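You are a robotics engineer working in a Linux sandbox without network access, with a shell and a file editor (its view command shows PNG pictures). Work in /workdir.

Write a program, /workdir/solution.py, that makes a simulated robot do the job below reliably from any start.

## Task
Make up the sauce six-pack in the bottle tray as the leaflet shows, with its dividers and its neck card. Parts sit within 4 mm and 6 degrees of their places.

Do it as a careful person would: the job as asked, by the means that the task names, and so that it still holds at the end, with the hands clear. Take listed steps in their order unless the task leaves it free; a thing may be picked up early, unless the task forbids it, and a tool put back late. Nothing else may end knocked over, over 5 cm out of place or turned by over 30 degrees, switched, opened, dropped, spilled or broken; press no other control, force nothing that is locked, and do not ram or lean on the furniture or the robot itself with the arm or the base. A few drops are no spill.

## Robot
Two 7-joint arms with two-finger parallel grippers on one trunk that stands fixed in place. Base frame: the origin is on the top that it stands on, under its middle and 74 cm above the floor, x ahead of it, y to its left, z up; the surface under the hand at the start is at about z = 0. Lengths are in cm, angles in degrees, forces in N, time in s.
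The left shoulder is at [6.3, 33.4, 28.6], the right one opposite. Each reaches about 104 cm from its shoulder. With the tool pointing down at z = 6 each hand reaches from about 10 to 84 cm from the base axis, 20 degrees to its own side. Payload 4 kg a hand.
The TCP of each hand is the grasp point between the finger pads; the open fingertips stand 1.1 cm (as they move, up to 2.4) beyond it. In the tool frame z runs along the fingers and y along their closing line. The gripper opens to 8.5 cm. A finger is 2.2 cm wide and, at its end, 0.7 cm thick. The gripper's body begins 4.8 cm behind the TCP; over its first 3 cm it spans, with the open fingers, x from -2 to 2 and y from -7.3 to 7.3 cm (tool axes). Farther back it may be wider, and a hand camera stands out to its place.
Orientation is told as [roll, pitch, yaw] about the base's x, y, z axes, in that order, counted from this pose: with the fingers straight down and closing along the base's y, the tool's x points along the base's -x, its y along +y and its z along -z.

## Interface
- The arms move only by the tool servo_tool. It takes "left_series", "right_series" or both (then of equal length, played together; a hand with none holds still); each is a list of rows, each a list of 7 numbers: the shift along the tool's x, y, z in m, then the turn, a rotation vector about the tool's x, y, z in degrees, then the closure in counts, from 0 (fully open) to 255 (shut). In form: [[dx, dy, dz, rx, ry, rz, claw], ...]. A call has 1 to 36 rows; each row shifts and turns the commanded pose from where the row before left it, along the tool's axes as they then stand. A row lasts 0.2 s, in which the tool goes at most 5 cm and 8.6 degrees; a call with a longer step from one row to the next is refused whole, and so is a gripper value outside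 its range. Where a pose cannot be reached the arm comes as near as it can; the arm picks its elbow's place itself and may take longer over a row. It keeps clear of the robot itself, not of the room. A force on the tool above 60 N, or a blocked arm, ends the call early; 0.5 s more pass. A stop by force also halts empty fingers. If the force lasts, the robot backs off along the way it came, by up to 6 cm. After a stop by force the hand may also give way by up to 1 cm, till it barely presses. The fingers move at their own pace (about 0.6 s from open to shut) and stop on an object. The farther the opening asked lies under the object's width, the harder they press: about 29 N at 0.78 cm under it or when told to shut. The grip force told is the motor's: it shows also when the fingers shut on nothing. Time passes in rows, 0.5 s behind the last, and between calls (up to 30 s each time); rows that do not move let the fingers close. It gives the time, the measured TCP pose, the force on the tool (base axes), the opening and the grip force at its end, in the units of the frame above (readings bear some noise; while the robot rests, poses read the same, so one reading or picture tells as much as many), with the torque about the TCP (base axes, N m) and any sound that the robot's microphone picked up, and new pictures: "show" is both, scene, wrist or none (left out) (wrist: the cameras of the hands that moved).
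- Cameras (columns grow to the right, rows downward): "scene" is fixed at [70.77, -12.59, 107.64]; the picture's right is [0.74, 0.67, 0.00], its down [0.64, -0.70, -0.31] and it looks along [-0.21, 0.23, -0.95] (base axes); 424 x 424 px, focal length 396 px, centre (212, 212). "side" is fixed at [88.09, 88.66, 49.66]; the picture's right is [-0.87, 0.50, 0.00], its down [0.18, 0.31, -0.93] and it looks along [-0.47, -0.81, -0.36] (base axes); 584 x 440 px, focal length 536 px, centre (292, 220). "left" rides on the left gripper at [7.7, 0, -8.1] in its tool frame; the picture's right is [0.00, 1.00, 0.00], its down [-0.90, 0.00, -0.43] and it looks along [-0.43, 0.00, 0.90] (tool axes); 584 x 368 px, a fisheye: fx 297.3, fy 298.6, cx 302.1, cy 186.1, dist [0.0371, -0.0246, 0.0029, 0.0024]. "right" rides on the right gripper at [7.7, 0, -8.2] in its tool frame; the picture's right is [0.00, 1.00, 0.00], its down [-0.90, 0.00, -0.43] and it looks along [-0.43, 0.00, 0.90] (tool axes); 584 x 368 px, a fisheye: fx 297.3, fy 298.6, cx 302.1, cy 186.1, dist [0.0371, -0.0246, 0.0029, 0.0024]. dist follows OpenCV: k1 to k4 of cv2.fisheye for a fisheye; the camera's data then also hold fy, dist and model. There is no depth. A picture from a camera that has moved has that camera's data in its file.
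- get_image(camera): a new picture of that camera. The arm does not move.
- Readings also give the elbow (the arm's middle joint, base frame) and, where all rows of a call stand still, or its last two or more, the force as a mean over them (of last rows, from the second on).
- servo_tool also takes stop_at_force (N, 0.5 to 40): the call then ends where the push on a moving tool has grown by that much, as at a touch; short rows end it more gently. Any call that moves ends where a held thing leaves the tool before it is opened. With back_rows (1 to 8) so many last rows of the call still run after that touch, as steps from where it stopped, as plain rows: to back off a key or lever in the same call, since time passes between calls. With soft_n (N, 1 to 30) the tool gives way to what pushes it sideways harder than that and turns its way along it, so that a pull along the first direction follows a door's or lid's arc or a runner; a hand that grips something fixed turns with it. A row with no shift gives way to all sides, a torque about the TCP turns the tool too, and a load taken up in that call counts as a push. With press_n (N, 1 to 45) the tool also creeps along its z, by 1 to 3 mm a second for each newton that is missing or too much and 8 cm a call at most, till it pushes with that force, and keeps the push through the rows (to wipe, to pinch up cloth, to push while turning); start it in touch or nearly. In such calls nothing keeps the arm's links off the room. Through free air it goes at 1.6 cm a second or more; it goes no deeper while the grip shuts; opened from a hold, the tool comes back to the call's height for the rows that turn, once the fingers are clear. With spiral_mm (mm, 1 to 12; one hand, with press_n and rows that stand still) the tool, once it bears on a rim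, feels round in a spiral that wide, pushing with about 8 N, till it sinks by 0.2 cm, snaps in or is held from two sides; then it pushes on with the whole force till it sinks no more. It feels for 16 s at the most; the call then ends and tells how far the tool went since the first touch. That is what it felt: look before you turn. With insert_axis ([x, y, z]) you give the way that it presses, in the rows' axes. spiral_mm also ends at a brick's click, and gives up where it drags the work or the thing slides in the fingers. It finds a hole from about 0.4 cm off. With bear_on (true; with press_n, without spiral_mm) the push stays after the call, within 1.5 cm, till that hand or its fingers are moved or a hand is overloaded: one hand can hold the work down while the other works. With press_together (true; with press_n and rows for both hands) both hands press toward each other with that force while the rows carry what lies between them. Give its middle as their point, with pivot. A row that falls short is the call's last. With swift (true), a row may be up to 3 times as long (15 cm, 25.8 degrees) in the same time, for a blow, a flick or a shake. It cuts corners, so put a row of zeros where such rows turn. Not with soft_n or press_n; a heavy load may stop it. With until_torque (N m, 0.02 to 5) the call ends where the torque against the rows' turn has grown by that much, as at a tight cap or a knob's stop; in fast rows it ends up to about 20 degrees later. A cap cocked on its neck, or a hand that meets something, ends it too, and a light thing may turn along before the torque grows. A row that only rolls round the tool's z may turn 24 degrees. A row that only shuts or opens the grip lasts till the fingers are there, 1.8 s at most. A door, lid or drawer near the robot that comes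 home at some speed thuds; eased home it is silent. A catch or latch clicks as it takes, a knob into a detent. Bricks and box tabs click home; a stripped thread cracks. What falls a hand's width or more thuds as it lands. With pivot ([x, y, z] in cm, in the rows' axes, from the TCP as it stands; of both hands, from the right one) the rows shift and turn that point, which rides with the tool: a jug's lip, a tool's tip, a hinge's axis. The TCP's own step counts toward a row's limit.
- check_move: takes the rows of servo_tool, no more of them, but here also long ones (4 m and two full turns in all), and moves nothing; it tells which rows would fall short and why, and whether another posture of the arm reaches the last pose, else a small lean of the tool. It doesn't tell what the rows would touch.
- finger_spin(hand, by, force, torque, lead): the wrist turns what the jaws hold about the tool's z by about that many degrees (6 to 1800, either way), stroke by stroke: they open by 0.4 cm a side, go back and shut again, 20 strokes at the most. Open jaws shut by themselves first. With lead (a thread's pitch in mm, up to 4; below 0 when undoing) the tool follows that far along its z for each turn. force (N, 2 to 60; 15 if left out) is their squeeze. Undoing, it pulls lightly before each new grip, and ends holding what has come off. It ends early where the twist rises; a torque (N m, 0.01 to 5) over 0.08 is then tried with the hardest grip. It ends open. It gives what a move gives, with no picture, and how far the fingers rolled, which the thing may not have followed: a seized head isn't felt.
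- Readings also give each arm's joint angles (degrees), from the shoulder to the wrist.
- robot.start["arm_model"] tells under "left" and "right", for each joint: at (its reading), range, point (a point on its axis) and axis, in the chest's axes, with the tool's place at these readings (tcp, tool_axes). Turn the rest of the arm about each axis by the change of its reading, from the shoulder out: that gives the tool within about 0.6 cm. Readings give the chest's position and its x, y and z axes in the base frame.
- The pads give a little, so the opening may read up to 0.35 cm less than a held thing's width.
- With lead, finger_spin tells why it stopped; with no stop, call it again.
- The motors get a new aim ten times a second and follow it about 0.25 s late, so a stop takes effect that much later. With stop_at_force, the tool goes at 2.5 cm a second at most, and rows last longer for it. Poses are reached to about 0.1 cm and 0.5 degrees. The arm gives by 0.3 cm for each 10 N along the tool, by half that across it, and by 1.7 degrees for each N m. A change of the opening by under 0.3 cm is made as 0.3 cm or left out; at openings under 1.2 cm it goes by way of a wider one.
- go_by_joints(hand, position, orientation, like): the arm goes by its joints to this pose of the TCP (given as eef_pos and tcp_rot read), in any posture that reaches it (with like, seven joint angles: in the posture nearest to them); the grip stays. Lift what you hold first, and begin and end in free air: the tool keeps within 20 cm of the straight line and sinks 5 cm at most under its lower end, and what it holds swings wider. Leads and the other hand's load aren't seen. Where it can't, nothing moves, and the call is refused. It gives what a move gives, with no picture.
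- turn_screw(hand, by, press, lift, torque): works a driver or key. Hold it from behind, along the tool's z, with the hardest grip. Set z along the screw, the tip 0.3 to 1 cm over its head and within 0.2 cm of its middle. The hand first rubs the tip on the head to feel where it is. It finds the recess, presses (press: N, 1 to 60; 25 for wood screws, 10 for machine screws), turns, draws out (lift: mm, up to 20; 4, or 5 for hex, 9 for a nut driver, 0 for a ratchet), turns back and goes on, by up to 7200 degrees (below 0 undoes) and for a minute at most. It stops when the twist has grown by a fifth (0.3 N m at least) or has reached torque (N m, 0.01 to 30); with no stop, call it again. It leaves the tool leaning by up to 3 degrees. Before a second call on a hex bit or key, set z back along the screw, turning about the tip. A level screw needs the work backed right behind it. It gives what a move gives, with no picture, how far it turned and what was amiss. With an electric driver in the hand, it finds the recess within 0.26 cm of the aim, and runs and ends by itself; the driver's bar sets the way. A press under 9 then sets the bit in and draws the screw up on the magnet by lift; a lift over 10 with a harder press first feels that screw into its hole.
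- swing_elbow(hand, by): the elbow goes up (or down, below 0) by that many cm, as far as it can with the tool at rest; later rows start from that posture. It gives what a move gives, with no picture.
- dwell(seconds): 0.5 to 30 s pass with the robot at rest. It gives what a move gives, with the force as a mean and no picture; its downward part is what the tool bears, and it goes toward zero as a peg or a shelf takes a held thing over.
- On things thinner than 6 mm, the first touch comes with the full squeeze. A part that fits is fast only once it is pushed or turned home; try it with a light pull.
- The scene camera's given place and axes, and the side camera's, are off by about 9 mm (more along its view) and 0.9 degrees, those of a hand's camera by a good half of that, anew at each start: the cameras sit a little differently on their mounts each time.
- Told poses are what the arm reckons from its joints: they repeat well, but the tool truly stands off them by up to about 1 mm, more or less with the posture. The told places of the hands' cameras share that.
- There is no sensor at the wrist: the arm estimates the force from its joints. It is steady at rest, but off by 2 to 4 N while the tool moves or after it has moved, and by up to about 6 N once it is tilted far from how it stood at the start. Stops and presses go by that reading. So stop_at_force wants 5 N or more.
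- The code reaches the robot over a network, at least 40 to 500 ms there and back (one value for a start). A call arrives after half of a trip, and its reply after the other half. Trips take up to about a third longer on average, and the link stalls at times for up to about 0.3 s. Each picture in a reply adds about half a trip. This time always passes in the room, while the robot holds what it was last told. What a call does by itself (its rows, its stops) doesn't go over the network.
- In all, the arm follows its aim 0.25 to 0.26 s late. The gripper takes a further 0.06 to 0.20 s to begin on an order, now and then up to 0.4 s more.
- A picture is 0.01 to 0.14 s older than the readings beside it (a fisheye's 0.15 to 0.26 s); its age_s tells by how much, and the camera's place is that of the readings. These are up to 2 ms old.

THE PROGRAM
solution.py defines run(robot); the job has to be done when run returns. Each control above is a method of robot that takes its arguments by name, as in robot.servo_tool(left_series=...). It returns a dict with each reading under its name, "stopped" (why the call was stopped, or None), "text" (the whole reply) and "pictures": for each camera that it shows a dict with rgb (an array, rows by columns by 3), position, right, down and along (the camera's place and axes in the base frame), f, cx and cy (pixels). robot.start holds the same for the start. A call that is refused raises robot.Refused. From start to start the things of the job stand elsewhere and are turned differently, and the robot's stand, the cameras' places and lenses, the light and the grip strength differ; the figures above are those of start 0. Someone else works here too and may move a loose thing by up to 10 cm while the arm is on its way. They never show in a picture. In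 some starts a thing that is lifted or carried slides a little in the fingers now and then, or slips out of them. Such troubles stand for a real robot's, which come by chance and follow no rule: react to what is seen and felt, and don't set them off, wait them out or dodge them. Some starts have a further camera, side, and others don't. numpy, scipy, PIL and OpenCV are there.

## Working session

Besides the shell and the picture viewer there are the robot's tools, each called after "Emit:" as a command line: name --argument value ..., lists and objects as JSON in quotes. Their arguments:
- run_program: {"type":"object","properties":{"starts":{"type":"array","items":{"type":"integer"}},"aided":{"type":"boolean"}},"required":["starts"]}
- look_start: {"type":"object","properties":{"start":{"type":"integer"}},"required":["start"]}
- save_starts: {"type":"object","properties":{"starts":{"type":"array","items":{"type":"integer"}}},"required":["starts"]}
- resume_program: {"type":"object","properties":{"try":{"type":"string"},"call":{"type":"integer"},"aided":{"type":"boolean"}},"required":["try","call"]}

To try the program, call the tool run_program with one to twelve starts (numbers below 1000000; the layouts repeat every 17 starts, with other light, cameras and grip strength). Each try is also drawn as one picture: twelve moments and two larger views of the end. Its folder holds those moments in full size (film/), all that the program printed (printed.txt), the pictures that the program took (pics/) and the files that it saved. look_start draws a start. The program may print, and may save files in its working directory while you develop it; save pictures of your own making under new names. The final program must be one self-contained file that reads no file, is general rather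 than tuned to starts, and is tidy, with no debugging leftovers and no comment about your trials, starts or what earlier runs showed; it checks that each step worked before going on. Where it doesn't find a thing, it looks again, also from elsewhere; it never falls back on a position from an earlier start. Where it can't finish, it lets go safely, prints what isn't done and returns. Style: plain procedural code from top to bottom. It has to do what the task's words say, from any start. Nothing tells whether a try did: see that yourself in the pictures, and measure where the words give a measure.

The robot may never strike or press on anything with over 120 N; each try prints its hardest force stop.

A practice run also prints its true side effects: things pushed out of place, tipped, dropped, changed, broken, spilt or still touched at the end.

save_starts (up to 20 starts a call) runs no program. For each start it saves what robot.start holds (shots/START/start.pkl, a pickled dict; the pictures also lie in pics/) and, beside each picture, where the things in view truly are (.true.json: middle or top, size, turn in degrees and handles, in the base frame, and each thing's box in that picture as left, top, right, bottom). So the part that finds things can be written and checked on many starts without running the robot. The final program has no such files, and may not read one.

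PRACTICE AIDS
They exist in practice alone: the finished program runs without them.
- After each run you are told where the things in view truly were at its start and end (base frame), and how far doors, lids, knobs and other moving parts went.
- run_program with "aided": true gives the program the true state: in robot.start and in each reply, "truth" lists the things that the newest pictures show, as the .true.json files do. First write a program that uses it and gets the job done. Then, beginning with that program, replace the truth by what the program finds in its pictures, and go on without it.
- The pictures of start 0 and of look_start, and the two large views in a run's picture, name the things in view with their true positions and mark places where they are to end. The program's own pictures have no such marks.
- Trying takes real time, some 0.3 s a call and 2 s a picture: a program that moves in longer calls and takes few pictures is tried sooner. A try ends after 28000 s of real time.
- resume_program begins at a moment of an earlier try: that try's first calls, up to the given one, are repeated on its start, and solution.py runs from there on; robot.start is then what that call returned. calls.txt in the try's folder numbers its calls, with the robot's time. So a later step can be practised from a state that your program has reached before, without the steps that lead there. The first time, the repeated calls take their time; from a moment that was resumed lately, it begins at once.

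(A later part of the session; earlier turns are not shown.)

```bash
cd /workdir; cat src/45_find.py src/50_job.py
```

```text
# ---------------------------------------------------------------- finding things

SURVEYS = [{"left": [(52, 48), (15, 52)], "right": [(50, 12), (20, 12), (50, -25), (18, -25)]},
           {"right": [(35, -50), (65, -5), (-3, -17)], "left": [(35, 30), (65, 28), (-3, 17), (30, 68)]}]
UNSURVEYED = [solid(frame(), (-200, 200), (-200, 200), (0, 28))]
IN_RACK = doubt(1, 0.2, 0, 3, 0, 0.7)
IN_TRAY = doubt(0.15, 0.15, 0, 0, 0, 0.5)


def doubt_of(kind, T):
    """How a thing at a pose may be off: only along the table where it rests on that, else in any way."""
    level = inv(T) @ frame(*carry(T, middle_of(kind)))
    if kind in DIVIDER_HALF and lean_of(T) < 0.1:
        return doubt(1, 0.5, 0, 3, 0, 2)
    if min(lean_of(T), abs(lean_of(T) - 90)) < 0.1:
        return doubt(2, 2, 0, 0, 0, 10, about=level)
    return doubt(0.7, 0.7, 0.7, 6, 6, 6, about=level)


def scenes(job, views, *left_out):
    """The views, set against all things whose places are known."""
    things = [thing for thing in job["things"] if not thing["lost"] and not any(thing is t for t in left_out)]
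    return [in_scene(view, things, job["edge"]) for view in views]


def fitted(views, kind, pose, spread=None, reaches=(18, 12, 7, 4, 2)):
    """A thing fitted to the pictures from a rough pose, with the count and share of its outline that agrees."""
    thing = {"kind": kind, "pose": pose, "lost": False}
    fit(views, [thing], [doubt_of(kind, pose) if spread is None else spread], reaches)
    return thing, *agreement(views, thing)


def straightened(T):
    """A divider that leans a little is taken as upright, through the middle of its top."""
    top = carry(T, (0, 0, DIVIDER_HEIGHT - 1.1))
    return frame(*top[:2], T[2, 3], yaw_of(T)) if lean_of(T) < 7 and abs(T[2, 0]) < 0.03 else T


def fixed_views(job):
    return [look(job, camera) for camera in job["mounts"] if camera not in HANDS]


def survey_views(job, targets):
    """Views from high above the table, ending with both arms at rest."""
    views = []
    for hand in targets:
        for x, y in targets[hand]:
            views += look_round(job, hand, (x, y, 0), (52,), 1, UNSURVEYED, leans=(10, 0, -10, 20))
        go(job, hand, rest_posture(job, hand), UNSURVEYED)
    return views + fixed_views(job)


def vacant(job, space):
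    """The columns of a space that are over the table and hold no known thing."""
    spots = space["cells"][:, :, 0] + (0, 0, 0.3)
    corners = [np.concatenate(SHAPES[thing["kind"]]) for thing in job["things"]]
    taken = [solid(thing["pose"], *zip(c.min(0), c.max(0))) for thing, c in zip(job["things"], corners)]
    return (inside_edge(job["edge"], spots) > 0) & (distance_to(taken + job["fixed"], spots, table=False) > 0.5)


def find_standing(job, views, space, kind, count, least):
    """Add the things of a kind that stand on the table. Returns whether there are enough of them."""
    yaws = [0] if kind in COLOURS else range(0, 180, 6)
    found = search(space, kind, [frame(yaw=yaw) for yaw in yaws], count, vacant(job, space))
    fits = [fitted(views, kind, pose) for score, pose in found if score > least]
    things = [thing for thing, agreeing, _ in fits if agreeing > 10]
    job["things"] += things
    return len(things) == count


def find_leaflet(job, views, space):
    """The leaflet's stand looks much the same from behind, so several guesses are tried on its edges."""
    guesses, allowed = [], vacant(job, space)
    for first in range(0, 360, 30):
        guesses += search(space, "leaflet", [frame(yaw=first + yaw) for yaw in range(0, 30, 6)], 2, allowed)
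    facing = [(score, pose) for score, pose in guesses if carry(inv(pose), job["tray"]["pose"][:3, 3])[1] < 0]
    fits = [fitted(views, "leaflet", pose, doubt(4, 4, 0, 0, 0, 10), (24, 12, 5, 2))
            for _, pose in sorted(facing, key=lambda guess: -guess[0])[:6]]
    fits = [entry for entry in fits if entry[1] > 40 and entry[2] > 0.5]
    if fits:
        job["things"].append(max(fits, key=lambda entry: entry[1])[0])
    return bool(fits)


def grooves(job):
    return [job["rack"]["pose"] @ frame(0, y, RACK_FLOOR) for y in RACK_GROOVES]


def find_dividers(job, views):
    """Tell which groove of the rack holds the long divider."""
    fits = [{kind: fitted(views, kind, groove, IN_RACK, (4, 2)) for kind in DIVIDER_HALF} for groove in grooves(job)]
    longest = max(fits, key=lambda groove: np.prod(groove["long"][1:]) - np.prod(groove["short"][1:]))
    found = [groove["long" if groove is longest else "short"] for groove in fits]
    job["things"] += [{**thing, "pose": upright(thing["pose"], RACK_FLOOR)} for thing, _, _ in found]
    return all(share > 0.3 for _, _, share in found)


def find_things(job, views):
    """List what stands on the table. Returns the kinds of things that are missing."""
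    job["things"] = []
    job["edge"] = table_edge_in(views)
    if not find_standing(job, views, tally(scenes(job, views), ROOM[0], (*ROOM[1][:2], 9)), "tray", 1, 0.35):
        return ["tray"]
    job["tray"] = job["things"][-1]
    job["tray_views"] = list(views)
    fit_cameras(job, (14, 8, 4, 2))
    space = tally(scenes(job, views, job["tray"]), *ROOM)
    missing = [] if find_leaflet(job, views, space) else ["leaflet"]
    missing += [] if find_standing(job, views, space, "card", 1, 0.4) else ["card"]
    against_the_rest = scenes(job, views)
    missing += [colour for colour in COLOURS if not find_standing(job, against_the_rest, space, colour, 2, 0.22)]
    if not find_standing(job, views, space, "rack", 1, 0.13):
        return missing + ["rack"]
    job["rack"] = job["things"][-1]
    return missing + ([] if find_dividers(job, views) else ["short"])


def fit_cameras(job, reaches):
    """Find out how the cameras sit on their mounts, from all views of the tray."""
    tray = job["tray"]
    fit(job["tray_views"], [tray], [doubt_of("tray", tray["pose"])], reaches, list(job["mounts"].values()))


def survey(job):
    """Look over the table until everything is found, then at the tray from close by with each hand."""
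    views = [view_of(job, camera, picture) for camera, picture in job["robot"].start["pictures"].items()]
    for hand in HANDS:
        if job["aim"][hand][2, 3] < 33:
            slide_to(job, hand, raised(job["aim"][hand], 33 - job["aim"][hand][2, 3]))
    for targets in SURVEYS:
        views += survey_views(job, targets)
        missing = find_things(job, views)
        if not missing:
            break
    if missing:
        raise Trouble("not found: " + ", ".join(NAMES[kind] for kind in missing))
    for hand in sorted(HANDS, key=lambda hand: -norm(job["arms"][hand]["point"][0] - centre_of(job["rack"]))):
        make_way(job, hand)
        job["tray_views"] += look_round(job, hand, centre_of(job["tray"]), (26, 32, 40), 4, solids_except(job))
    fit_cameras(job, (8, 4, 2, 2))
    if agreement(job["tray_views"], job["tray"])[1] < 0.5:
        raise Trouble("the tray does not look as it should")


# ---------------------------------------------------------------- finding things again

def is_gone(job, thing, views):
    """Whether pictures show the background where a thing should be."""
    support, against = evidence(scenes(job, views, thing), thing)
    return against > 2 + 0.4 * support


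def movables(job):
    return loose_parts(job) + [thing for thing in job["things"] if thing["kind"] == "leaflet"]


def notice_moved(job, views):
    """Mark the loose things as lost that are gone from their places. Returns whether there are any."""
    for thing in movables(job):
        thing["lost"] = thing["lost"] or is_gone(job, thing, views)
    return any(thing["lost"] for thing in job["things"])


def refit(job, thing, views, reaches):
    """Bring a thing's pose up to date. Returns whether its outline is there."""
    found, agreeing, share = fitted(scenes(job, views, thing), thing["kind"], thing["pose"], reaches=reaches)
    if agreeing < 12 or share < 0.45:
        return False
    thing["pose"] = straightened(found["pose"]) if thing["kind"] in DIVIDER_HALF else found["pose"]
    return True


def guesses_for(job, thing, space):
    """Poses in which a lost thing may be, each with its doubt, if not the usual one, and its credit."""
    kind = thing["kind"]
    seats = [place for other, place in places(job) if other == kind or {kind, other} <= set(COLOURS)]
    guesses = [(place, IN_TRAY, 1.0) for place in seats]
    families = [[frame(yaw=yaw) for yaw in range(0, 1 if kind in COLOURS else 360, 6)]]
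    if kind in COLOURS or kind in DIVIDER_HALF:
        families.append([lying(kind, yaw) for yaw in range(0, 360, 6)])
    if kind in DIVIDER_HALF:
        guesses += [(groove, IN_RACK, 1.0) for groove in grooves(job)]
    poses = [(pose, 0.97) for rests in families for _, pose in search(space, kind, rests, 2)]
    if kind != "leaflet":
        poses += [(pose, 0.88) for seed in range(3) for _, pose in search_freely(space, kind, seed)]
    guesses += [(pose, None, credit) for pose, credit in poses]
    if kind in DIVIDER_HALF:
        upside_down = frame(z=DIVIDER_HEIGHT, roll=180)
        guesses += [(pose @ upside_down, None, credit) for pose, credit in poses if lean_of(pose) > 1]
    return guesses


def locate(job, thing, views, low, high):
    """Search a box for a lost thing, by what the known things leave unexplained. Returns whether it is found."""
    kind, views = thing["kind"], scenes(job, views)
    best = 0
    for pose, spread, credit in guesses_for(job, thing, tally(views, low, high)):
        if evidence(views, {"kind": kind, "pose": pose})[0] < 3:
            continue
        found, agreeing, share = fitted(views, kind, pose, spread, (12, 7, 4, 2))
        support, against = evidence(views, found)
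        worth = credit * (support - 3 * against) * (1 + share)
        if worth > max(best, 8) and agreeing > 15 and share > 0.4:
            best = worth
            thing.update(found, pose=straightened(found["pose"]) if kind in DIVIDER_HALF else found["pose"])
    return best > 0


def views_near(job, target):
    """Views of a spot from all sides, by the working hand or else by the other."""
    views = []
    for hand in (job["busy"], other_hand(job["busy"])):
        if len(views) < 3:
            make_way(job, hand)
            views += look_round(job, hand, target, (38, 46), 4, solids_except(job), leans=(-12, 0, 15))
    return views + fixed_views(job)


def find_again(job, thing):
    """Look for a lost thing near its last place, then all over the table, and see what it has pushed."""
    near = centre_of(thing) * (1, 1, 0)
    views = views_near(job, near + (0, 0, 3))
    for other in movables(job):
        if not other["lost"] and not is_gone(job, other, views):
            refit(job, other, views, (8, 4, 2))
    notice_moved(job, views)
    reach = 40 if thing["kind"] == "leaflet" else 28
    if not locate(job, thing, views, near - (reach, reach, 0), near + (reach, reach, reach)):
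        go(job, job["busy"], rest_posture(job, job["busy"]), solids_except(job))
        views += survey_views(job, SURVEYS[0])
        notice_moved(job, views)
        if not locate(job, thing, views, *ROOM):
            raise Trouble(f"the {NAMES[thing['kind']]} is not to be found")
    thing["just found"] = True


# ---------------------------------------------------------------- taking and placing

# Where to try next when a part meets a rim: shifts along and across the pads.
FEELS = [(0, 0), (0.25, 0), (-0.25, 0), (0, 0.2), (0, -0.2), (0.5, 0), (-0.5, 0)]
# How far a part may have slid down in the fingers. A stop higher above its place than that is a rim.
SLIDE = {"long": 1.3, "short": 1.3, "card": 1.3, **dict.fromkeys(COLOURS, 2.6)}
# The fingertips reach this much deeper for a divider that they take edge to edge, so as not to pass over it.
EDGE_DIP = 0.4
IN_LINE = 0.15


def holds(job, plan):
    return abs(opening_of(job, plan["hand"]) - plan["grip"]["width"] + 0.05) < 0.2 + 0.08 * plan["grip"]["width"]


def check_hold(job, plan):
    if not holds(job, plan):
        raise Trouble(f"the {NAMES[plan['part']['kind']]} is not in the hand")


def approach(job, plan):
    """Go above a part and look at it. Returns whether all is where the plan has it."""
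    part, hand = plan["part"], plan["hand"]
    before = part["pose"]
    make_way(job, hand)
    set_grip(job, hand, plan["grip"]["around"])
    go(job, hand, plan["take"]["q"], solids_except(job))
    views = [look(job, hand)]
    if notice_moved(job, views + fixed_views(job)):
        return False
    just_found = part.pop("just found", False)
    if part["kind"] in DIVIDER_HALF or not stands(part) or not refit(job, part, views, (14, 7, 3, 2)):
        views += look_aside(job, hand)
        go(job, hand, plan["take"]["q"], solids_except(job))
        part["lost"] = not refit(job, part, views, (14, 7, 3, 2)) and not just_found
    corners = outline_points(part["kind"])
    return not part["lost"] and norm(carry(part["pose"], corners) - carry(before, corners)).max() < 0.7


def take(job, plan, lift=LIFT):
    """Close the hand on a part, get it from the other hand if that holds it, and lift it."""
    part, hand = plan["part"], plan["hand"]
    plan["from"] = part["pose"]
    goal = tool_at(part["pose"], plan["take"])
    if not slide_to(job, hand, backed(goal, LIFT)):
        slide_to(job, hand, backed(goal, -EDGE_DIP * (plan["grip"]["width"] == DIVIDER_HEIGHT)), stop_at_force=12)
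    if norm((tool_pose(job, hand) - goal)[:3, 3]) > 0.7:
        part["lost"] = True
        slide_to(job, hand, backed(goal, LIFT))
        raise Trouble(f"the hand met something on its way to the {NAMES[part['kind']]}")
    set_grip(job, hand, 0)
    job["held"][hand] = plan
    check_hold(job, plan)
    giver = other_hand(hand)
    if giver in job["held"]:
        set_grip(job, giver, job["held"].pop(giver)["grip"]["around"])
        slide_to(job, giver, job["aim"][giver] @ frame(z=-5))
        make_way(job, hand)
    stopped = slide_to(job, hand, backed(goal, lift), 2.0)
    check_hold(job, plan)
    if stopped:
        raise Trouble(f"the {NAMES[part['kind']]} does not come free")


def aim_at_tray(job, plan):
    """The tool pose that puts the held part in its place, after a last look from above it."""
    part, hand = plan["part"], plan["hand"]
    views = [look(job, hand)]
    tray, _, share = fitted(views, "tray", job["tray"]["pose"], doubt(0.1, 0.1, 0, 0, 0, 0.2), (4, 2))
    place = tray["pose"] @ inv(job["tray"]["pose"]) @ plan["place"] if share > 0.5 else plan["place"]
    grip = plan["grip"]["tool"]
    if part["kind"] == "card":
        tool, slid = tool_pose(job, hand), doubt(0.3, 0.1, 0.4, 0.5, 4, 0.5, about=grip)
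        card, _, share = fitted(scenes(job, views, part), "card", tool @ inv(grip), slid, (14, 7, 3, 2))
        grip = inv(card["pose"]) @ tool if share > 0.5 else grip
    return place @ plan["put"]["turn"] @ grip


def lower(job, plan, goal, feels):
    """Bring the held part down to a tool pose. Where it meets a rim, lift it a little and try beside that.

    Returns whether it got down.
    """
    hand = plan["hand"]
    height = LIFT
    for along, across in feels:
        side = goal[:3, 1]
        beside = frame(*(along * np.cross(side, (0, 0, 1)) + across * side)) @ goal
        slide_to(job, hand, backed(beside, height), 1.0)
        slide_to(job, hand, beside, stop_at_force=10)
        check_hold(job, plan)
        height = tool_pose(job, hand)[2, 3] - goal[2, 3]
        if height < SLIDE[plan["part"]["kind"]]:
            return True
        height += 0.8
        slide_to(job, hand, backed(beside, height))
    return False


def let_go(job, plan, pose):
    hand = plan["hand"]
    set_grip(job, hand, plan["grip"]["release"])
    del job["held"][hand]
    plan["part"]["pose"] = pose
    slide_to(job, hand, backed(job["aim"][hand], LIFT))


def sits_right(job, part, hand):
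    """Whether the hand's camera shows a part that was just put into the tray."""
    views = look_aside(job, hand) if part["kind"] in DIVIDER_HALF else []
    support, against = evidence(scenes(job, views or [look(job, hand)], part), part)
    return support > 1 and against < 0.5 + 0.3 * support


def transfer(job, plan):
    """Take a part and bring it where the plan wants it: to the tray, to a free spot or to the other hand."""
    part, hand, onward = plan["part"], plan["hand"], plan["onward"]
    take(job, plan)
    go(job, hand, plan["put"]["q"], solids_except(job, part), **burden(plan))
    check_hold(job, plan)
    if onward:
        part["pose"] = plan["place"]
        set_grip(job, onward["hand"], onward["grip"]["around"])
        go(job, onward["hand"], onward["take"]["q"], solids_except(job))
        check_hold(job, plan)
        transfer(job, onward)
        return
    final = any(sits_at({**part, "pose": plan["place"]}, *step) for step in places(job))
    goal = aim_at_tray(job, plan) if final else tool_at(plan["place"], plan["put"])
    if not lower(job, plan, goal, FEELS if final else FEELS[:1]):
        slide_to(job, hand, backed(goal, LIFT))
        raise Trouble(f"the {NAMES[part['kind']]} does not go down into its place")
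    let_go(job, plan, plan["place"])
    part["lost"] = final and not sits_right(job, part, hand)


def drag(job, plan):
    """Slide a lying part over the table with the fingertips."""
    part, hand = plan["part"], plan["hand"]
    job["drags"] -= 1
    goal = tool_at(drag_frame(part), plan["take"])
    slide_to(job, hand, backed(goal, LIFT))
    slide_to(job, hand, backed(goal, -1), 1.0, stop_at_force=6)
    if tool_pose(job, hand)[2, 3] < goal[2, 3] + 0.7:
        slide_to(job, hand, frame(*plan["shift"]) @ job["aim"][hand], 0.4, press_n=8)
        part["pose"] = dragged(job, part, plan["shift"])
    slide_to(job, hand, backed(job["aim"][hand], LIFT))
    part["lost"] = True


def views_of_pack(job, count):
    return look_round(job, job["busy"], centre_of(job["tray"]) + (0, 0, 7), (24, 30, 36), count, solids_except(job))


def stray_bottle(job):
    """The bottle that stands farthest out of line with the others, its place and how far it is off."""
    seated = [(thing, place) for kind, place in places(job) for thing in job["things"]
              if kind in COLOURS and sits_at(thing, kind, place)]
    seen = [{**thing, "pose": place} for thing, place in seated]
    fit(scenes(job, views_of_pack(job, 3)), seen, [doubt(0.2, 0.2, 0, 0, 0, 0)] * len(seen), (6, 3, 2, 2))
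    offsets = np.array([thing["pose"][:3, 3] - place[:3, 3] for thing, (_, place) in zip(seen, seated)])
    offsets -= offsets.mean(0)
    worst = np.argmax(norm(offsets))
    return *seated[worst], offsets[worst]


def even_out(job):
    """Shift the most stray bottle, as the neck card only sinks fully on bottles in line. Returns whether they were."""
    bottle, place, offset = stray_bottle(job)
    ways = sum(ways_to_take(job, bottle).values(), []) if norm(offset) > IN_LINE else []
    if not ways:
        return True
    way = min(ways, key=lambda way: way["cost"] + (way["hand"] != job["busy"])
              + 25 * abs(tool_at(bottle["pose"], way)[:3, 1] @ offset))
    plan = {"part": bottle, "hand": way["hand"], "grip": way["grip"], "take": way, "place": place}
    if approach(job, plan):
        take(job, plan, 0.4)
        goal = frame(*-offset) @ tool_at(bottle["pose"], way)
        slide_to(job, plan["hand"], backed(goal, 0.4))
        slide_to(job, plan["hand"], goal)
        let_go(job, plan, place)
    return False


def put_back(job, plan):
    """Set a held part down where it came from, or on a free spot if it came from the other hand."""
    part, hand = plan["part"], plan["hand"]
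    way, pose = plan["take"], plan["from"]
    if pose[2, 3] > BOTTLE_HEIGHT - 1:
        ways = [(way, spot) for spot in free_spots(job, part)[:4]
                for way in options(job, hand, part, spot, [plan["grip"]], "release")]
        way, pose = min(ways, key=lambda entry: entry[0]["cost"], default=(way, pose))
    make_way(job, hand)
    go(job, hand, way["q"], solids_except(job, part), burden(plan)["load"])
    lower(job, plan, tool_at(pose, way), FEELS)
    let_go(job, plan, pose)


def rise_clear(job, hand):
    """Raise an empty hand until it is above everything near it."""
    room = surroundings(job, hand, opening_of(job, hand), solids_except(job))
    q, goal = joints(job, hand)[None], job["aim"][hand]
    for _ in range(15):
        higher, reached = track(room["arm"], q, raised(goal, 2)[None])
        if clearance(room, q)[0] > 2 or not reached[0] or joint_room(room["arm"], higher).min() < 0.03:
            break
        q, goal = higher, raised(goal, 2)
    slide_to(job, hand, goal)


def free_hands(job):
    """After trouble: open the hands that have lost their part, and put back what is still held."""
    job["reading"] = job["robot"].dwell(seconds=0.5)
    for hand, plan in sorted(job["held"].items(), key=lambda entry: holds(job, entry[1])):
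        if holds(job, plan):
            put_back(job, plan)
        else:
            plan["part"]["pose"] = tool_pose(job, hand) @ inv(plan["grip"]["tool"])
            del job["held"][hand]
            set_grip(job, hand, plan["grip"]["around"])
            slide_to(job, hand, backed(job["aim"][hand], 4))
        plan["part"]["lost"] = True


def pack_is_whole(job):
    """Look the finished pack over. Parts that are not in their places are marked as lost."""
    views = views_of_pack(job, 2)
    for thing in job["things"]:
        if thing["kind"] in (*COLOURS, "card") and is_gone(job, thing, views):
            thing["lost"] = True
    return not open_steps(job)


def work_on(job):
    """Do the next thing that needs doing. Returns whether the pack is finished."""
    lost = [thing for thing in job["things"] if thing["lost"]]
    if job["held"]:
        free_hands(job)
    elif lost:
        for hand in HANDS:
            rise_clear(job, hand)
        find_again(job, lost[0])
    elif job["evenings"] and [kind for kind, _ in open_steps(job)] == ["card"]:
        job["evenings"] -= 1
        if even_out(job):
            job["evenings"] = 0
    elif open_steps(job):
        plan = plan_step(job, *open_steps(job)[0])
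        if approach(job, plan):
            (transfer if plan["put"] else drag)(job, plan)
    else:
        return pack_is_whole(job)
    return False


def make_up(job):
    """Work until the pack is finished, or until the same step has gone wrong too often."""
    troubles = []
    for _ in range(150):
        try:
            if work_on(job):
                return
        except Trouble as trouble:
            print(f"Trouble: {trouble}.")
            troubles.append((len(open_steps(job)), str(trouble)))
            if troubles.count(troubles[-1]) > (8 if job["held"] else 2):
                break


def withdraw(job):
    """Leave both hands empty and out of the way."""
    for hand in HANDS:
        if hand in job["held"]:
            slide_to(job, hand, raised(job["aim"][hand], -job["aim"][hand][2, 3]), stop_at_force=8)
            let_go(job, job["held"][hand], job["held"][hand]["from"])
        rise_clear(job, hand)
    try:
        for hand in HANDS:
            make_way(job, hand)
    except Trouble as trouble:
        print(f"Trouble: {trouble}.")


def run(robot):
    start = robot.start
    job = {"robot": robot, "reading": start, "arms": {hand: arm_model(start, hand) for hand in HANDS},
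           "claw": dict.fromkeys(HANDS, 0), "mounts": {}, "things": [], "busy": None, "held": {},
           "evenings": 5, "drags": 10}
    job["fixed"] = fixed_solids(job["arms"])
    job["aim"] = {hand: tool_pose(job, hand) for hand in HANDS}
    try:
        survey(job)
    except Trouble as trouble:
        print(f"Nothing is done: {trouble}.")
        return
    make_up(job)
    withdraw(job)
    left = [NAMES[kind] for kind, _ in open_steps(job)]
    print("Not in place: " + ", ".join(left) + "." if left else "The six-pack is made up.")
```

```bash
cd /workdir; cat src/30_vision.py
```

```text
# ---------------------------------------------------------------- pictures

DARK, TABLE, BROWN, PALE, GREEN, RED, YELLOW = range(7)
OWN_COLOURS = {"tray": (BROWN, RED), "rack": (BROWN,), "long": (PALE,), "short": (PALE,), "card": (PALE,),
               "leaflet": (PALE,), "green": (GREEN,), "red": (RED,), "yellow": (YELLOW,)}
OTHER_COLOURS = {"tray": (), "rack": (), "long": (BROWN,), "short": (BROWN,), "card": (BROWN,), "leaflet": (),
                 "green": (PALE,), "red": (PALE,), "yellow": (PALE, BROWN)}


def colour_labels(rgb):
    hue, saturation, value = cv2.split(cv2.cvtColor(cv2.GaussianBlur(rgb, (0, 0), 0.6), cv2.COLOR_RGB2HSV))
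    hue = (hue + 60) % 360 - 60
    table = (hue > 175) & (hue < 260) & (saturation > 0.3) & (value > 0.1)
    return np.select(
        [table, (value < 0.08) | ((value < 0.26) & (saturation < 0.5)), saturation < 0.35,
         (hue < 17) | (hue > 260), hue > 68, (hue > 33) & (saturation > 0.76 - 0.012 * (hue - 35)), saturation > 0.46],
        [TABLE, DARK, PALE, RED, GREEN, YELLOW, BROWN], PALE).astype(np.uint8)


def make_view(picture, mount, robot):
    """A picture with its colour labels. mount corrects its camera's told pose; robot are balls round the arms."""
    told = np.eye(4)
    told[:3, :3] = Rotation.from_matrix(np.array([picture[k] for k in ("right", "down", "along")]).T).as_matrix()
    told[:3, 3] = picture["position"]
    rgb = np.asarray(picture["rgb"], np.uint8)
    labels = colour_labels(rgb / np.float32(255))
    optics = {"focal": (picture["f"], picture.get("fy", picture["f"])), "centre": (picture["cx"], picture["cy"]),
              "fisheye": tuple(picture["dist"]) if picture.get("model") == "fisheye" else None}
    return {"told": told, "mount": mount, "robot": robot, "rgb": rgb, "labels": labels, "layers": {},
            "plain": labels == TABLE, "depth": np.broadcast_to(np.inf, labels.shape),
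            "rays": rays_of(labels.shape, **optics), **optics}


def lens(fisheye, angle):
    """How far from the picture's centre, in focal lengths, a ray at an angle to its axis shows."""
    return np.tan(angle) if fisheye is None else angle * np.polyval([*fisheye[::-1], 1], angle ** 2)


@functools.lru_cache(4)
def rays_of(shape, focal, centre, fisheye):
    """The direction of each pixel, row by row, in the camera's frame."""
    flat = (np.indices(shape)[::-1].reshape(2, -1).T - centre) / focal
    out = norm(flat)[:, None] + 1e-9
    angles = np.linspace(0, 1.5, 300)
    angle = np.interp(out, lens(fisheye, angles), angles)
    return np.c_[flat / out * np.sin(angle), np.cos(angle)].astype(np.float32)


def camera_pose(view):
    return view["told"] @ nudge(view["mount"])


def pixels(view, local):
    """Where points in the camera's frame show in its picture."""
    flat, depth = local[..., :2], local[..., 2:]
    out = norm(flat)[..., None] + 1e-9
    return view["centre"] + view["focal"] * flat / out * lens(view["fisheye"], np.minimum(np.arctan2(out, depth), 1.5))


def project(view, points):
    return pixels(view, carry(inv(camera_pose(view)), points))


def sample(image, spots):
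    """The values of an image at spots, and zero outside it."""
    height, width = image.shape
    u, v = np.moveaxis(np.rint(np.clip(spots, -1, 1e4)).astype(int), -1, 0)
    inside = (u >= 0) & (u < width) & (v >= 0) & (v < height)
    return np.where(inside, image[v * inside, u * inside], image.dtype.type(0))


def grown(mask, size):
    return cv2.dilate(mask.astype(np.uint8), np.ones((size, size), np.uint8)) > 0


# ---------------------------------------------------------------- what the known things explain

def cast_rays(rays, eye, kind):
    """The rays from an eye, given in a thing's frame, that meet the thing, and how far they go."""
    origin, depth = eye[:3, 3], np.full(len(rays), np.inf, np.float32)
    for corners, faces in faces_of(kind):
        toward = ((corners.mean(0) - origin) @ eye[:3, :3]).astype(np.float32)
        near = np.flatnonzero(toward @ toward - (rays @ toward) ** 2 < norm(corners - corners.mean(0)).max() ** 2)
        for batch in np.array_split(near, len(near) // 10000 + 1):
            slope = rays[batch] @ (faces[:, :3] @ eye[:3, :3]).T + 1e-9
            reach = -(faces[:, :3] @ origin + faces[:, 3]) / slope
            enter, leave = np.where(slope < 0, reach, 0).max(1), np.where(slope > 0, reach, np.inf).min(1)
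            if kind in HOLES:
                hits = origin + enter[:, None] * (rays[batch] @ eye[:3, :3].T)
                leave[norm(hits[:, None] - HOLE_CENTRES).min(1) < 1.55] = 0
            depth[batch] = np.minimum(depth[batch], np.where(enter < leave, enter, np.inf))
    met = np.flatnonzero(depth < np.inf)
    return met.astype(np.int32), depth[met].astype(np.float16)


def depth_of(view, thing):
    """The distance from the camera to a thing at each pixel, infinite beside it."""
    eye = (inv(thing["pose"]) @ camera_pose(view)).astype(np.float32)
    key = thing["kind"], eye.tobytes()
    if key not in view["layers"]:
        view["layers"][key] = cast_rays(view["rays"], eye, thing["kind"])
    depth = np.full(view["labels"].shape, np.inf, np.float32)
    np.put(depth, *view["layers"][key])
    return depth


def in_scene(view, things, table_edge):
    """A view that knows the depth of some things, and which of its pixels are plainly theirs or the table's.

    Its clues are the labels of the explained and of the unexplained pixels, without fringes, robot and floor.
    """
    labels = view["labels"]
    table = labels == TABLE
    depth, shown = np.full(labels.shape, np.inf, np.float32), np.zeros_like(labels)
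    for thing in things:
        layer = depth_of(view, thing)
        shown[layer < depth] = sum(1 << c for c in (OWN_COLOURS[thing["kind"]][0], *OTHER_COLOURS[thing["kind"]]))
        depth = np.minimum(depth, layer)
    telling = cv2.fillPoly(np.zeros_like(labels), [project(view, table_edge).astype(np.int32)], 1)
    for *centre, radius in view["robot"]:
        ring = centre + 0.8 * radius * np.array(list(itertools.product((-1, 0, 1), repeat=3)))
        if carry(inv(camera_pose(view)), ring)[:, 2].min() > 0:
            cv2.fillConvexPoly(telling, cv2.convexHull(project(view, ring).astype(np.int32)), 0)
    plain = table.copy()
    for label in range(BROWN, YELLOW + 1):
        plain |= (labels == label) & grown(shown >> label & 1, 5)
    mute = (labels == DARK) | ((labels == PALE) & (telling == 0))
    plain &= ~mute
    strange = grown(~grown(plain | mute, 3), 3)
    clues = labels * (plain & ~grown(strange | mute, 4)), labels * strange
    return {**view, "depth": np.where(table, np.inf, depth), "plain": plain, "clues": clues}


def evidence(views, thing):
    """The areas of a thing, in square cm over all views, that show its colours and that show what is behind it."""
    kind = thing["kind"]
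    harmless = (DARK, *OWN_COLOURS[kind], *(OTHER_COLOURS[kind] if kind in COLOURS else ()))
    support = against = 0.0
    for view in views:
        plain, strange = view["clues"]
        depth = depth_of(view, thing)
        front = depth < view["depth"]
        size = np.where(front, depth, 0) / view["focal"][0]
        inner = cv2.distanceTransform(front.astype(np.uint8), cv2.DIST_L2, 3) * size > 0.35
        support += np.sum(size[np.isin(strange, OWN_COLOURS[kind])] ** 2)
        against += np.sum(size[inner & ~np.isin(plain, harmless)] ** 2)
    return float(support), float(against)


# ---------------------------------------------------------------- outlines

def outline(view, kind, T):
    """Points along a thing's silhouette and a step outward from each, both in the thing's frame."""
    eye = carry(inv(T), camera_pose(view)[:3, 3])
    pieces, holes = SHAPES[kind], HOLES.get(kind, [])
    sight = np.concatenate(pieces) - eye
    sight = (sight / norm(sight)[:, None]).mean(0)
    axes = np.linalg.svd(sight[None])[2][1:]

    def flatten(points):
        return (points - eye) @ axes.T / np.maximum((points - eye) @ sight, 1e-3)[:, None]

    hulls = [p[cv2.convexHull(1e3 * flatten(p).astype(np.float32), returnPoints=False)[:, 0]] for p in pieces + holes]
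    sides = [np.roll(flatten(hull), -1, 0) - flatten(hull) for hull in hulls]
    normals = [side[:, ::-1] * (1, -1) / (norm(side)[:, None] + 1e-12) for side in sides]
    spacing = 1.5 if kind in DIVIDER_HALF else 3.0
    points, outward = [], []
    for i, hull in enumerate(hulls):
        along = np.roll(hull, -1, 0) - hull
        ends = np.r_[0, np.cumsum(norm(np.cross(along, hull - eye)) / norm(hull - eye) ** 2 * view["focal"][0])]
        marks = np.arange(spacing / 2, ends[-1], spacing)
        edge = np.searchsorted(ends, marks) - 1
        p = hull[edge] + along[edge] * ((marks - ends[edge]) / np.diff(ends)[edge])[:, None]
        across = np.cross(along[edge], p - eye)
        across *= (np.sign(np.sum(across * (normals[i][edge] @ axes), 1)) / (norm(across) + 1e-12))[:, None]
        free = np.ones(len(p), bool)
        for k in range(i >= len(pieces), len(pieces)):
            if k != i:
                free &= ((flatten(p)[:, None] - flatten(hulls[k])) * normals[k]).sum(2).max(1) > 0.004
        points.append(p[free])
        outward.append(across[free] * (1 if i < len(pieces) else -1))
    return np.concatenate(points), np.concatenate(outward)


EDGE_BLOOM = 0.2


def find_edges(view, kind, spots, normals, reach):
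    """How far along its normal each spot is from the nearest edge of such a thing, in pixels.

    It is infinite where the background shows that the edge is missing, and NaN where the picture doesn't tell.
    """
    steps = np.arange(-reach - 4, reach + 3)
    lines = spots[:, None] + normals[:, None] * steps[:, None]
    labels = sample(view["labels"], lines)
    own = np.isin(labels, OWN_COLOURS[kind])
    beyond = sample(view["plain"], lines) & ~own
    missing = beyond[:, reach + 2].copy()
    if kind in COLOURS:
        own |= (labels == PALE) & np.roll(labels == TABLE, -3, 1)
        beyond |= (labels == PALE) & ~own
    if kind in DIVIDER_HALF:
        own |= (labels == BROWN) & ~beyond
    own, beyond = (sliding_window_view(a, 7, 1) for a in (own, beyond))
    edge = (own[..., :4].sum(2) > (kind == "card") * 3) & np.all(beyond[..., 3:] == (False, False, True, True), 2)
    offsets = steps[4:-2][np.argmin(np.where(edge, np.abs(steps[4:-2]), 1e3), 1)] + 0.0
    for _ in range(2):
        grid = spots[:, None] + normals[:, None] * (offsets[:, None] + np.linspace(-2, 2, 9))[..., None]
        profile = cv2.remap(view["rgb"], grid.astype(np.float32), None, cv2.INTER_LINEAR) / 255
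        inner, outer = profile[:, 0], profile[:, -1]
        other = outer - inner * (np.sum(outer * inner, 1) / (np.sum(inner * inner, 1) + 1e-6))[:, None]
        share = np.sum(profile * other[:, None], 2) / (np.sum(other * other, 1) + 1e-6)[:, None]
        offsets = offsets + 2.25 - 0.5 * np.clip(share, 0, 1).sum(1)
    return np.where(edge.any(1), offsets - EDGE_BLOOM, np.where(missing, np.inf, np.nan))


def sightings(view, thing, reach):
    """Compare a thing's silhouette with a picture.

    Returns the misses in pixels, and how they change with a nudge of the thing and of the camera.
    """
    points, outward = outline(view, thing["kind"], thing["pose"])
    into = inv(camera_pose(view)) @ thing["pose"]
    local, outward_local = carry(into, points), outward @ into[:3, :3].T
    spots = pixels(view, local)
    seen = (local[:, 2] > 1) & (norm(local) < sample(view["depth"], spots) + 0.5)
    if thing["kind"] in COLOURS:
        seen &= points[:, 2] > BOTTLE_SHOULDER  # The glass below mirrors what is around it.
    if not seen.any():
        return np.zeros(0), np.zeros((0, 6)), np.zeros((0, 6))
    points, local, spots, outward_local = points[seen], local[seen], spots[seen], outward_local[seen]
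    tangent = pixels(view, local + 1e-3 * np.cross(outward_local, local) / norm(local)[:, None]) - spots
    normals = tangent[:, ::-1] * (1, -1) / (norm(tangent)[:, None] + 1e-12)
    gain = np.sum((pixels(view, local + 1e-3 * outward_local) - spots) * normals, 1) / 1e-3
    misses = find_edges(view, thing["kind"], spots, normals * np.sign(gain)[:, None], reach)
    pull = outward_local * np.abs(gain)[:, None]
    own_pull = pull @ into[:3, :3]
    return (misses, np.c_[own_pull, np.radians(np.cross(points, own_pull))],
            -np.c_[pull, np.radians(np.cross(local, pull))])


def doubt(*spreads, about=np.eye(4)):
    """The ways in which a pose may be off: shifts and turns of the frame about, as nudges of the thing."""
    return np.array([twist(about @ nudge(1e-3 * row) @ inv(about)) * 1e3 for row in np.diag(spreads)]).T


# How far a camera may be off: on its mount, then still with the arm's posture or, if fixed, away from the tray.
MOUNT_DOUBT = np.array([0.5, 0.5, 1.0, 0.6, 0.6, 0.6])
POSTURE_DOUBT = np.array([0.04, 0.04, 0.04, 0.05, 0.05, 0.05])
FIXED_DOUBT = MOUNT_DOUBT / 2


def fit(views, things, doubts, reaches=(8, 4, 2), mounts=()):
    """Nudge things, and the given camera mounts, until the silhouettes lie on the pictures' edges."""
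    state = np.concatenate([np.zeros(6 * len(things)), *[m / MOUNT_DOUBT for m in mounts], np.zeros(6 * len(views))])
    blocks = np.arange(len(state)).reshape(-1, 6)
    poses = [thing["pose"] for thing in things]
    for reach in reaches:
        rows, misses = [], []
        for (v, view), (t, thing) in itertools.product(enumerate(views), enumerate(things)):
            miss, by_thing, by_camera = sightings(view, thing, reach)
            row = np.zeros((len(miss), len(state)))
            row[:, blocks[t]] = by_thing @ doubts[t]
            row[:, blocks[v - len(views)]] = by_camera * (POSTURE_DOUBT if mounts or view["fisheye"] else FIXED_DOUBT)
            for m, mount in enumerate(mounts):
                if mount is view["mount"]:
                    row[:, blocks[len(things) + m]] = by_camera * MOUNT_DOUBT
            rows.append(row[np.isfinite(miss)])
            misses.append(miss[np.isfinite(miss)])
        rows, misses = np.concatenate(rows), np.concatenate(misses)
        state[6 * (len(things) + len(mounts)):] = 0
        left = misses
        for scale in np.array([2, 1, 0.6, 0.4, 0.4]) * reach:
            weighted = rows.T / (1 + (left / scale) ** 2) ** 2 / (0.5 + 0.2 * reach) ** 2
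            step = np.linalg.solve(weighted @ rows + np.eye(len(state)), weighted @ misses - state)
            left = misses - rows @ step
        state += step
        for t, thing in enumerate(things):
            thing["pose"] = poses[t] @ nudge(doubts[t] @ state[blocks[t]])
        for m, mount in enumerate(mounts):
            mount[:] = state[blocks[len(things) + m]] * MOUNT_DOUBT


def agreement(views, thing):
    """How many points of a thing's outline lie on edges, and their share of those that can be judged."""
    misses = np.concatenate([sightings(view, thing, 8)[0] for view in views])
    count = np.sum(np.abs(misses) < 1.8)
    return count, count / (np.sum(~np.isnan(misses)) + 3)


# ---------------------------------------------------------------- searching

CELL = 0.7
ROOM = ((-25, -75, 0), (100, 90, 28))


@functools.lru_cache(None)
def probes(kind):
    """Points in a thing and points in the air beside its edges, from its middle."""
    corners = np.concatenate(SHAPES[kind])
    points = np.random.default_rng(0).uniform(corners.min(0) - 3, corners.max(0) + 3, (30000, 3))
    faces = [np.unique(ConvexHull(piece).equations.round(4), axis=0) for piece in SHAPES[kind]]
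    outside = np.array([np.sort(points @ f[:, :3].T + f[:, 3], 1)[:, -2:] for f in faces])
    gap = outside[..., 1].min(0)
    body = gap < 0
    halo = points[(gap > 1.4) & np.any((outside[..., 1] < 2.4) & (outside[..., 0] > -0.4), 0)][:80]
    if kind in HOLES:
        body &= norm(points[:, None] - HOLE_CENTRES).min(1) > 1.8
        halo = np.r_[halo, np.repeat(HOLE_CENTRES, 8, 0)]
    return points[body][:80] - middle_of(kind), halo - middle_of(kind)


def tally(views, low, high):
    """For the cells of a box: in how many pictures each colour shows there, explained and unexplained."""
    marks = [np.arange(a, b, CELL, dtype=np.float32) for a, b in zip(low, high)]
    cells = np.stack(np.meshgrid(*marks, indexing="ij", copy=False), -1)
    counts = np.zeros((2, YELLOW + 1, *cells.shape[:3]), np.uint8)
    for view, row in itertools.product(views, range(len(cells))):
        local = carry(inv(camera_pose(view)), cells[row])
        spots = pixels(view, local)
        in_sight = norm(local) < sample(view["depth"], spots) + CELL
        for count, labels in zip(counts, view["clues"]):
            labels = sample(labels, spots) * in_sight
            for label in range(TABLE, YELLOW + 1):
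                count[label, row] += labels == label
    return {"cells": cells, "plain": counts[0], "strange": counts[1]}


def hopes(space, kind):
    """For each cell: how much it looks filled by a thing of a kind, and how much it looks empty."""
    own = OWN_COLOURS[kind]
    through = space["plain"].sum(0, np.float32) - sum(space["plain"][label] for label in own)
    seen = through + sum(space["strange"]) + 0.5
    filled = (sum(space["strange"][label] for label in own) - 2 * through) / seen
    return filled, np.minimum((2.5 * through + 0.25) / seen, 1)


def mean_over(space, values, middles, attitudes, points):
    """The mean of the cells' values under the points of a thing, for rows of its middles and attitudes."""
    spots = middles[:, None] + points @ np.swapaxes(attitudes, -1, -2) - space["cells"][0, 0, 0]
    i, j, k = np.moveaxis(np.clip(np.rint(spots / CELL).astype(int), 0, np.array(values.shape) - 1), -1, 0)
    above = spots[..., 2] > -0.7
    return np.sum(values[i, j, k] * above, 1) / np.maximum(above.sum(1), 1)


def distinct(kind, found, count):
    """The best of some (score, middle, attitude), no two at one spot, as scores and poses."""
    best = []
    for score, middle, attitude in sorted(found, key=lambda entry: -entry[0]):
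        if len(best) < count and all(norm(middle - carry(pose, middle_of(kind))) > 4 for _, pose in best):
            pose = frame(*(middle - attitude @ middle_of(kind)))
            pose[:3, :3] = attitude
            best.append((float(score), pose))
    return best


def search(space, kind, rests, count, allowed=True):
    """Where a thing best explains the colours seen, in one of some resting poses shifted over the table."""
    filled, empty = hopes(space, kind)
    body, halo = probes(kind)
    found = []
    for rest in rests:
        attitude, height = rest[:3, :3], carry(rest, middle_of(kind))[2]
        pivot = attitude @ body[np.argmin(norm(body))]
        layer = int((height + pivot[2]) / CELL + 0.5)
        middles = space["cells"][:, :, layer][(filled[:, :, layer] > 0.1) & allowed] - pivot
        middles[:, 2] = height
        middles = middles[np.argsort(-mean_over(space, filled, middles, attitude, body[:12]))[:1500]]
        scores = mean_over(space, filled, middles, attitude, body) * mean_over(space, empty, middles, attitude, halo)
        found += [(scores[i], middles[i], attitude) for i in np.argsort(-scores)[:200 * (count - 1) + 1]]
    return distinct(kind, found, count)


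def search_freely(space, kind, seed):
    """The same for any pose: a swarm of guesses closes in on the best one."""
    filled, empty = hopes(space, kind)
    body, halo = probes(kind)
    random = np.random.default_rng(seed)
    likely = space["cells"][uniform_filter(filled, 3) > 0.3]
    if not len(likely):
        return []
    middles, attitudes = random.choice(likely, 8000), Rotation.random(8000, seed).as_matrix()
    for spread in np.geomspace(1.5, 0.12, 14):
        sunk = np.minimum((middles[:, 2:] + attitudes[:, 2] @ body.T).min(1), 0)
        scores = sunk + mean_over(space, filled, middles, attitudes, body)
        scores = np.maximum(scores, 0) * mean_over(space, empty, middles, attitudes, halo)
        best = np.argsort(-scores)[:60]
        found = [(scores[best[0]], middles[best[0]], attitudes[best[0]])]
        steps = random.normal(0, spread, (1200, 6)) * (np.arange(1200) % 20 > 0)[:, None]
        middles = np.repeat(middles[best], 20, 0) + steps[:, :3]
        attitudes = Rotation.from_rotvec(0.2 * steps[:, 3:]).as_matrix() @ np.repeat(attitudes[best], 20, 0)
    return distinct(kind, found, 1)


def table_edge_in(views):
    """Points round the edge of the table."""
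    spots = np.stack(np.meshgrid(*[np.arange(a, b, CELL) for a, b in zip(ROOM[0], (*ROOM[1][:2], CELL))]), -1)[:, :, 0]
    labels = np.array([sample(view["labels"], project(view, spots)) for view in views])
    bare = grown(~grown((labels == TABLE).sum(0) <= 0.4 * (labels != DARK).sum(0), 9), 9)
    if not bare.any():
        raise Trouble("the table is not to be seen")
    patches = cv2.connectedComponents(bare.astype(np.uint8))[1][bare]
    sizes = np.bincount(patches)
    corners = cv2.boxPoints(cv2.minAreaRect(spots[bare][sizes[patches] > 0.1 * sizes.max(), :2].astype(np.float32)))
    edge = np.concatenate([np.linspace(a, b, int(norm(b - a) / 3) + 1, endpoint=False)
                           for a, b in zip(corners, np.roll(corners, -1, 0))])
    return np.c_[edge, np.zeros(len(edge))]


def inside_edge(table_edge, points):
    """How far points are inside the table's edge."""
    faces = ConvexHull(table_edge[:, :2]).equations
    return -(points[..., :2] @ faces[:, :2].T + faces[:, 2]).max(-1)
```

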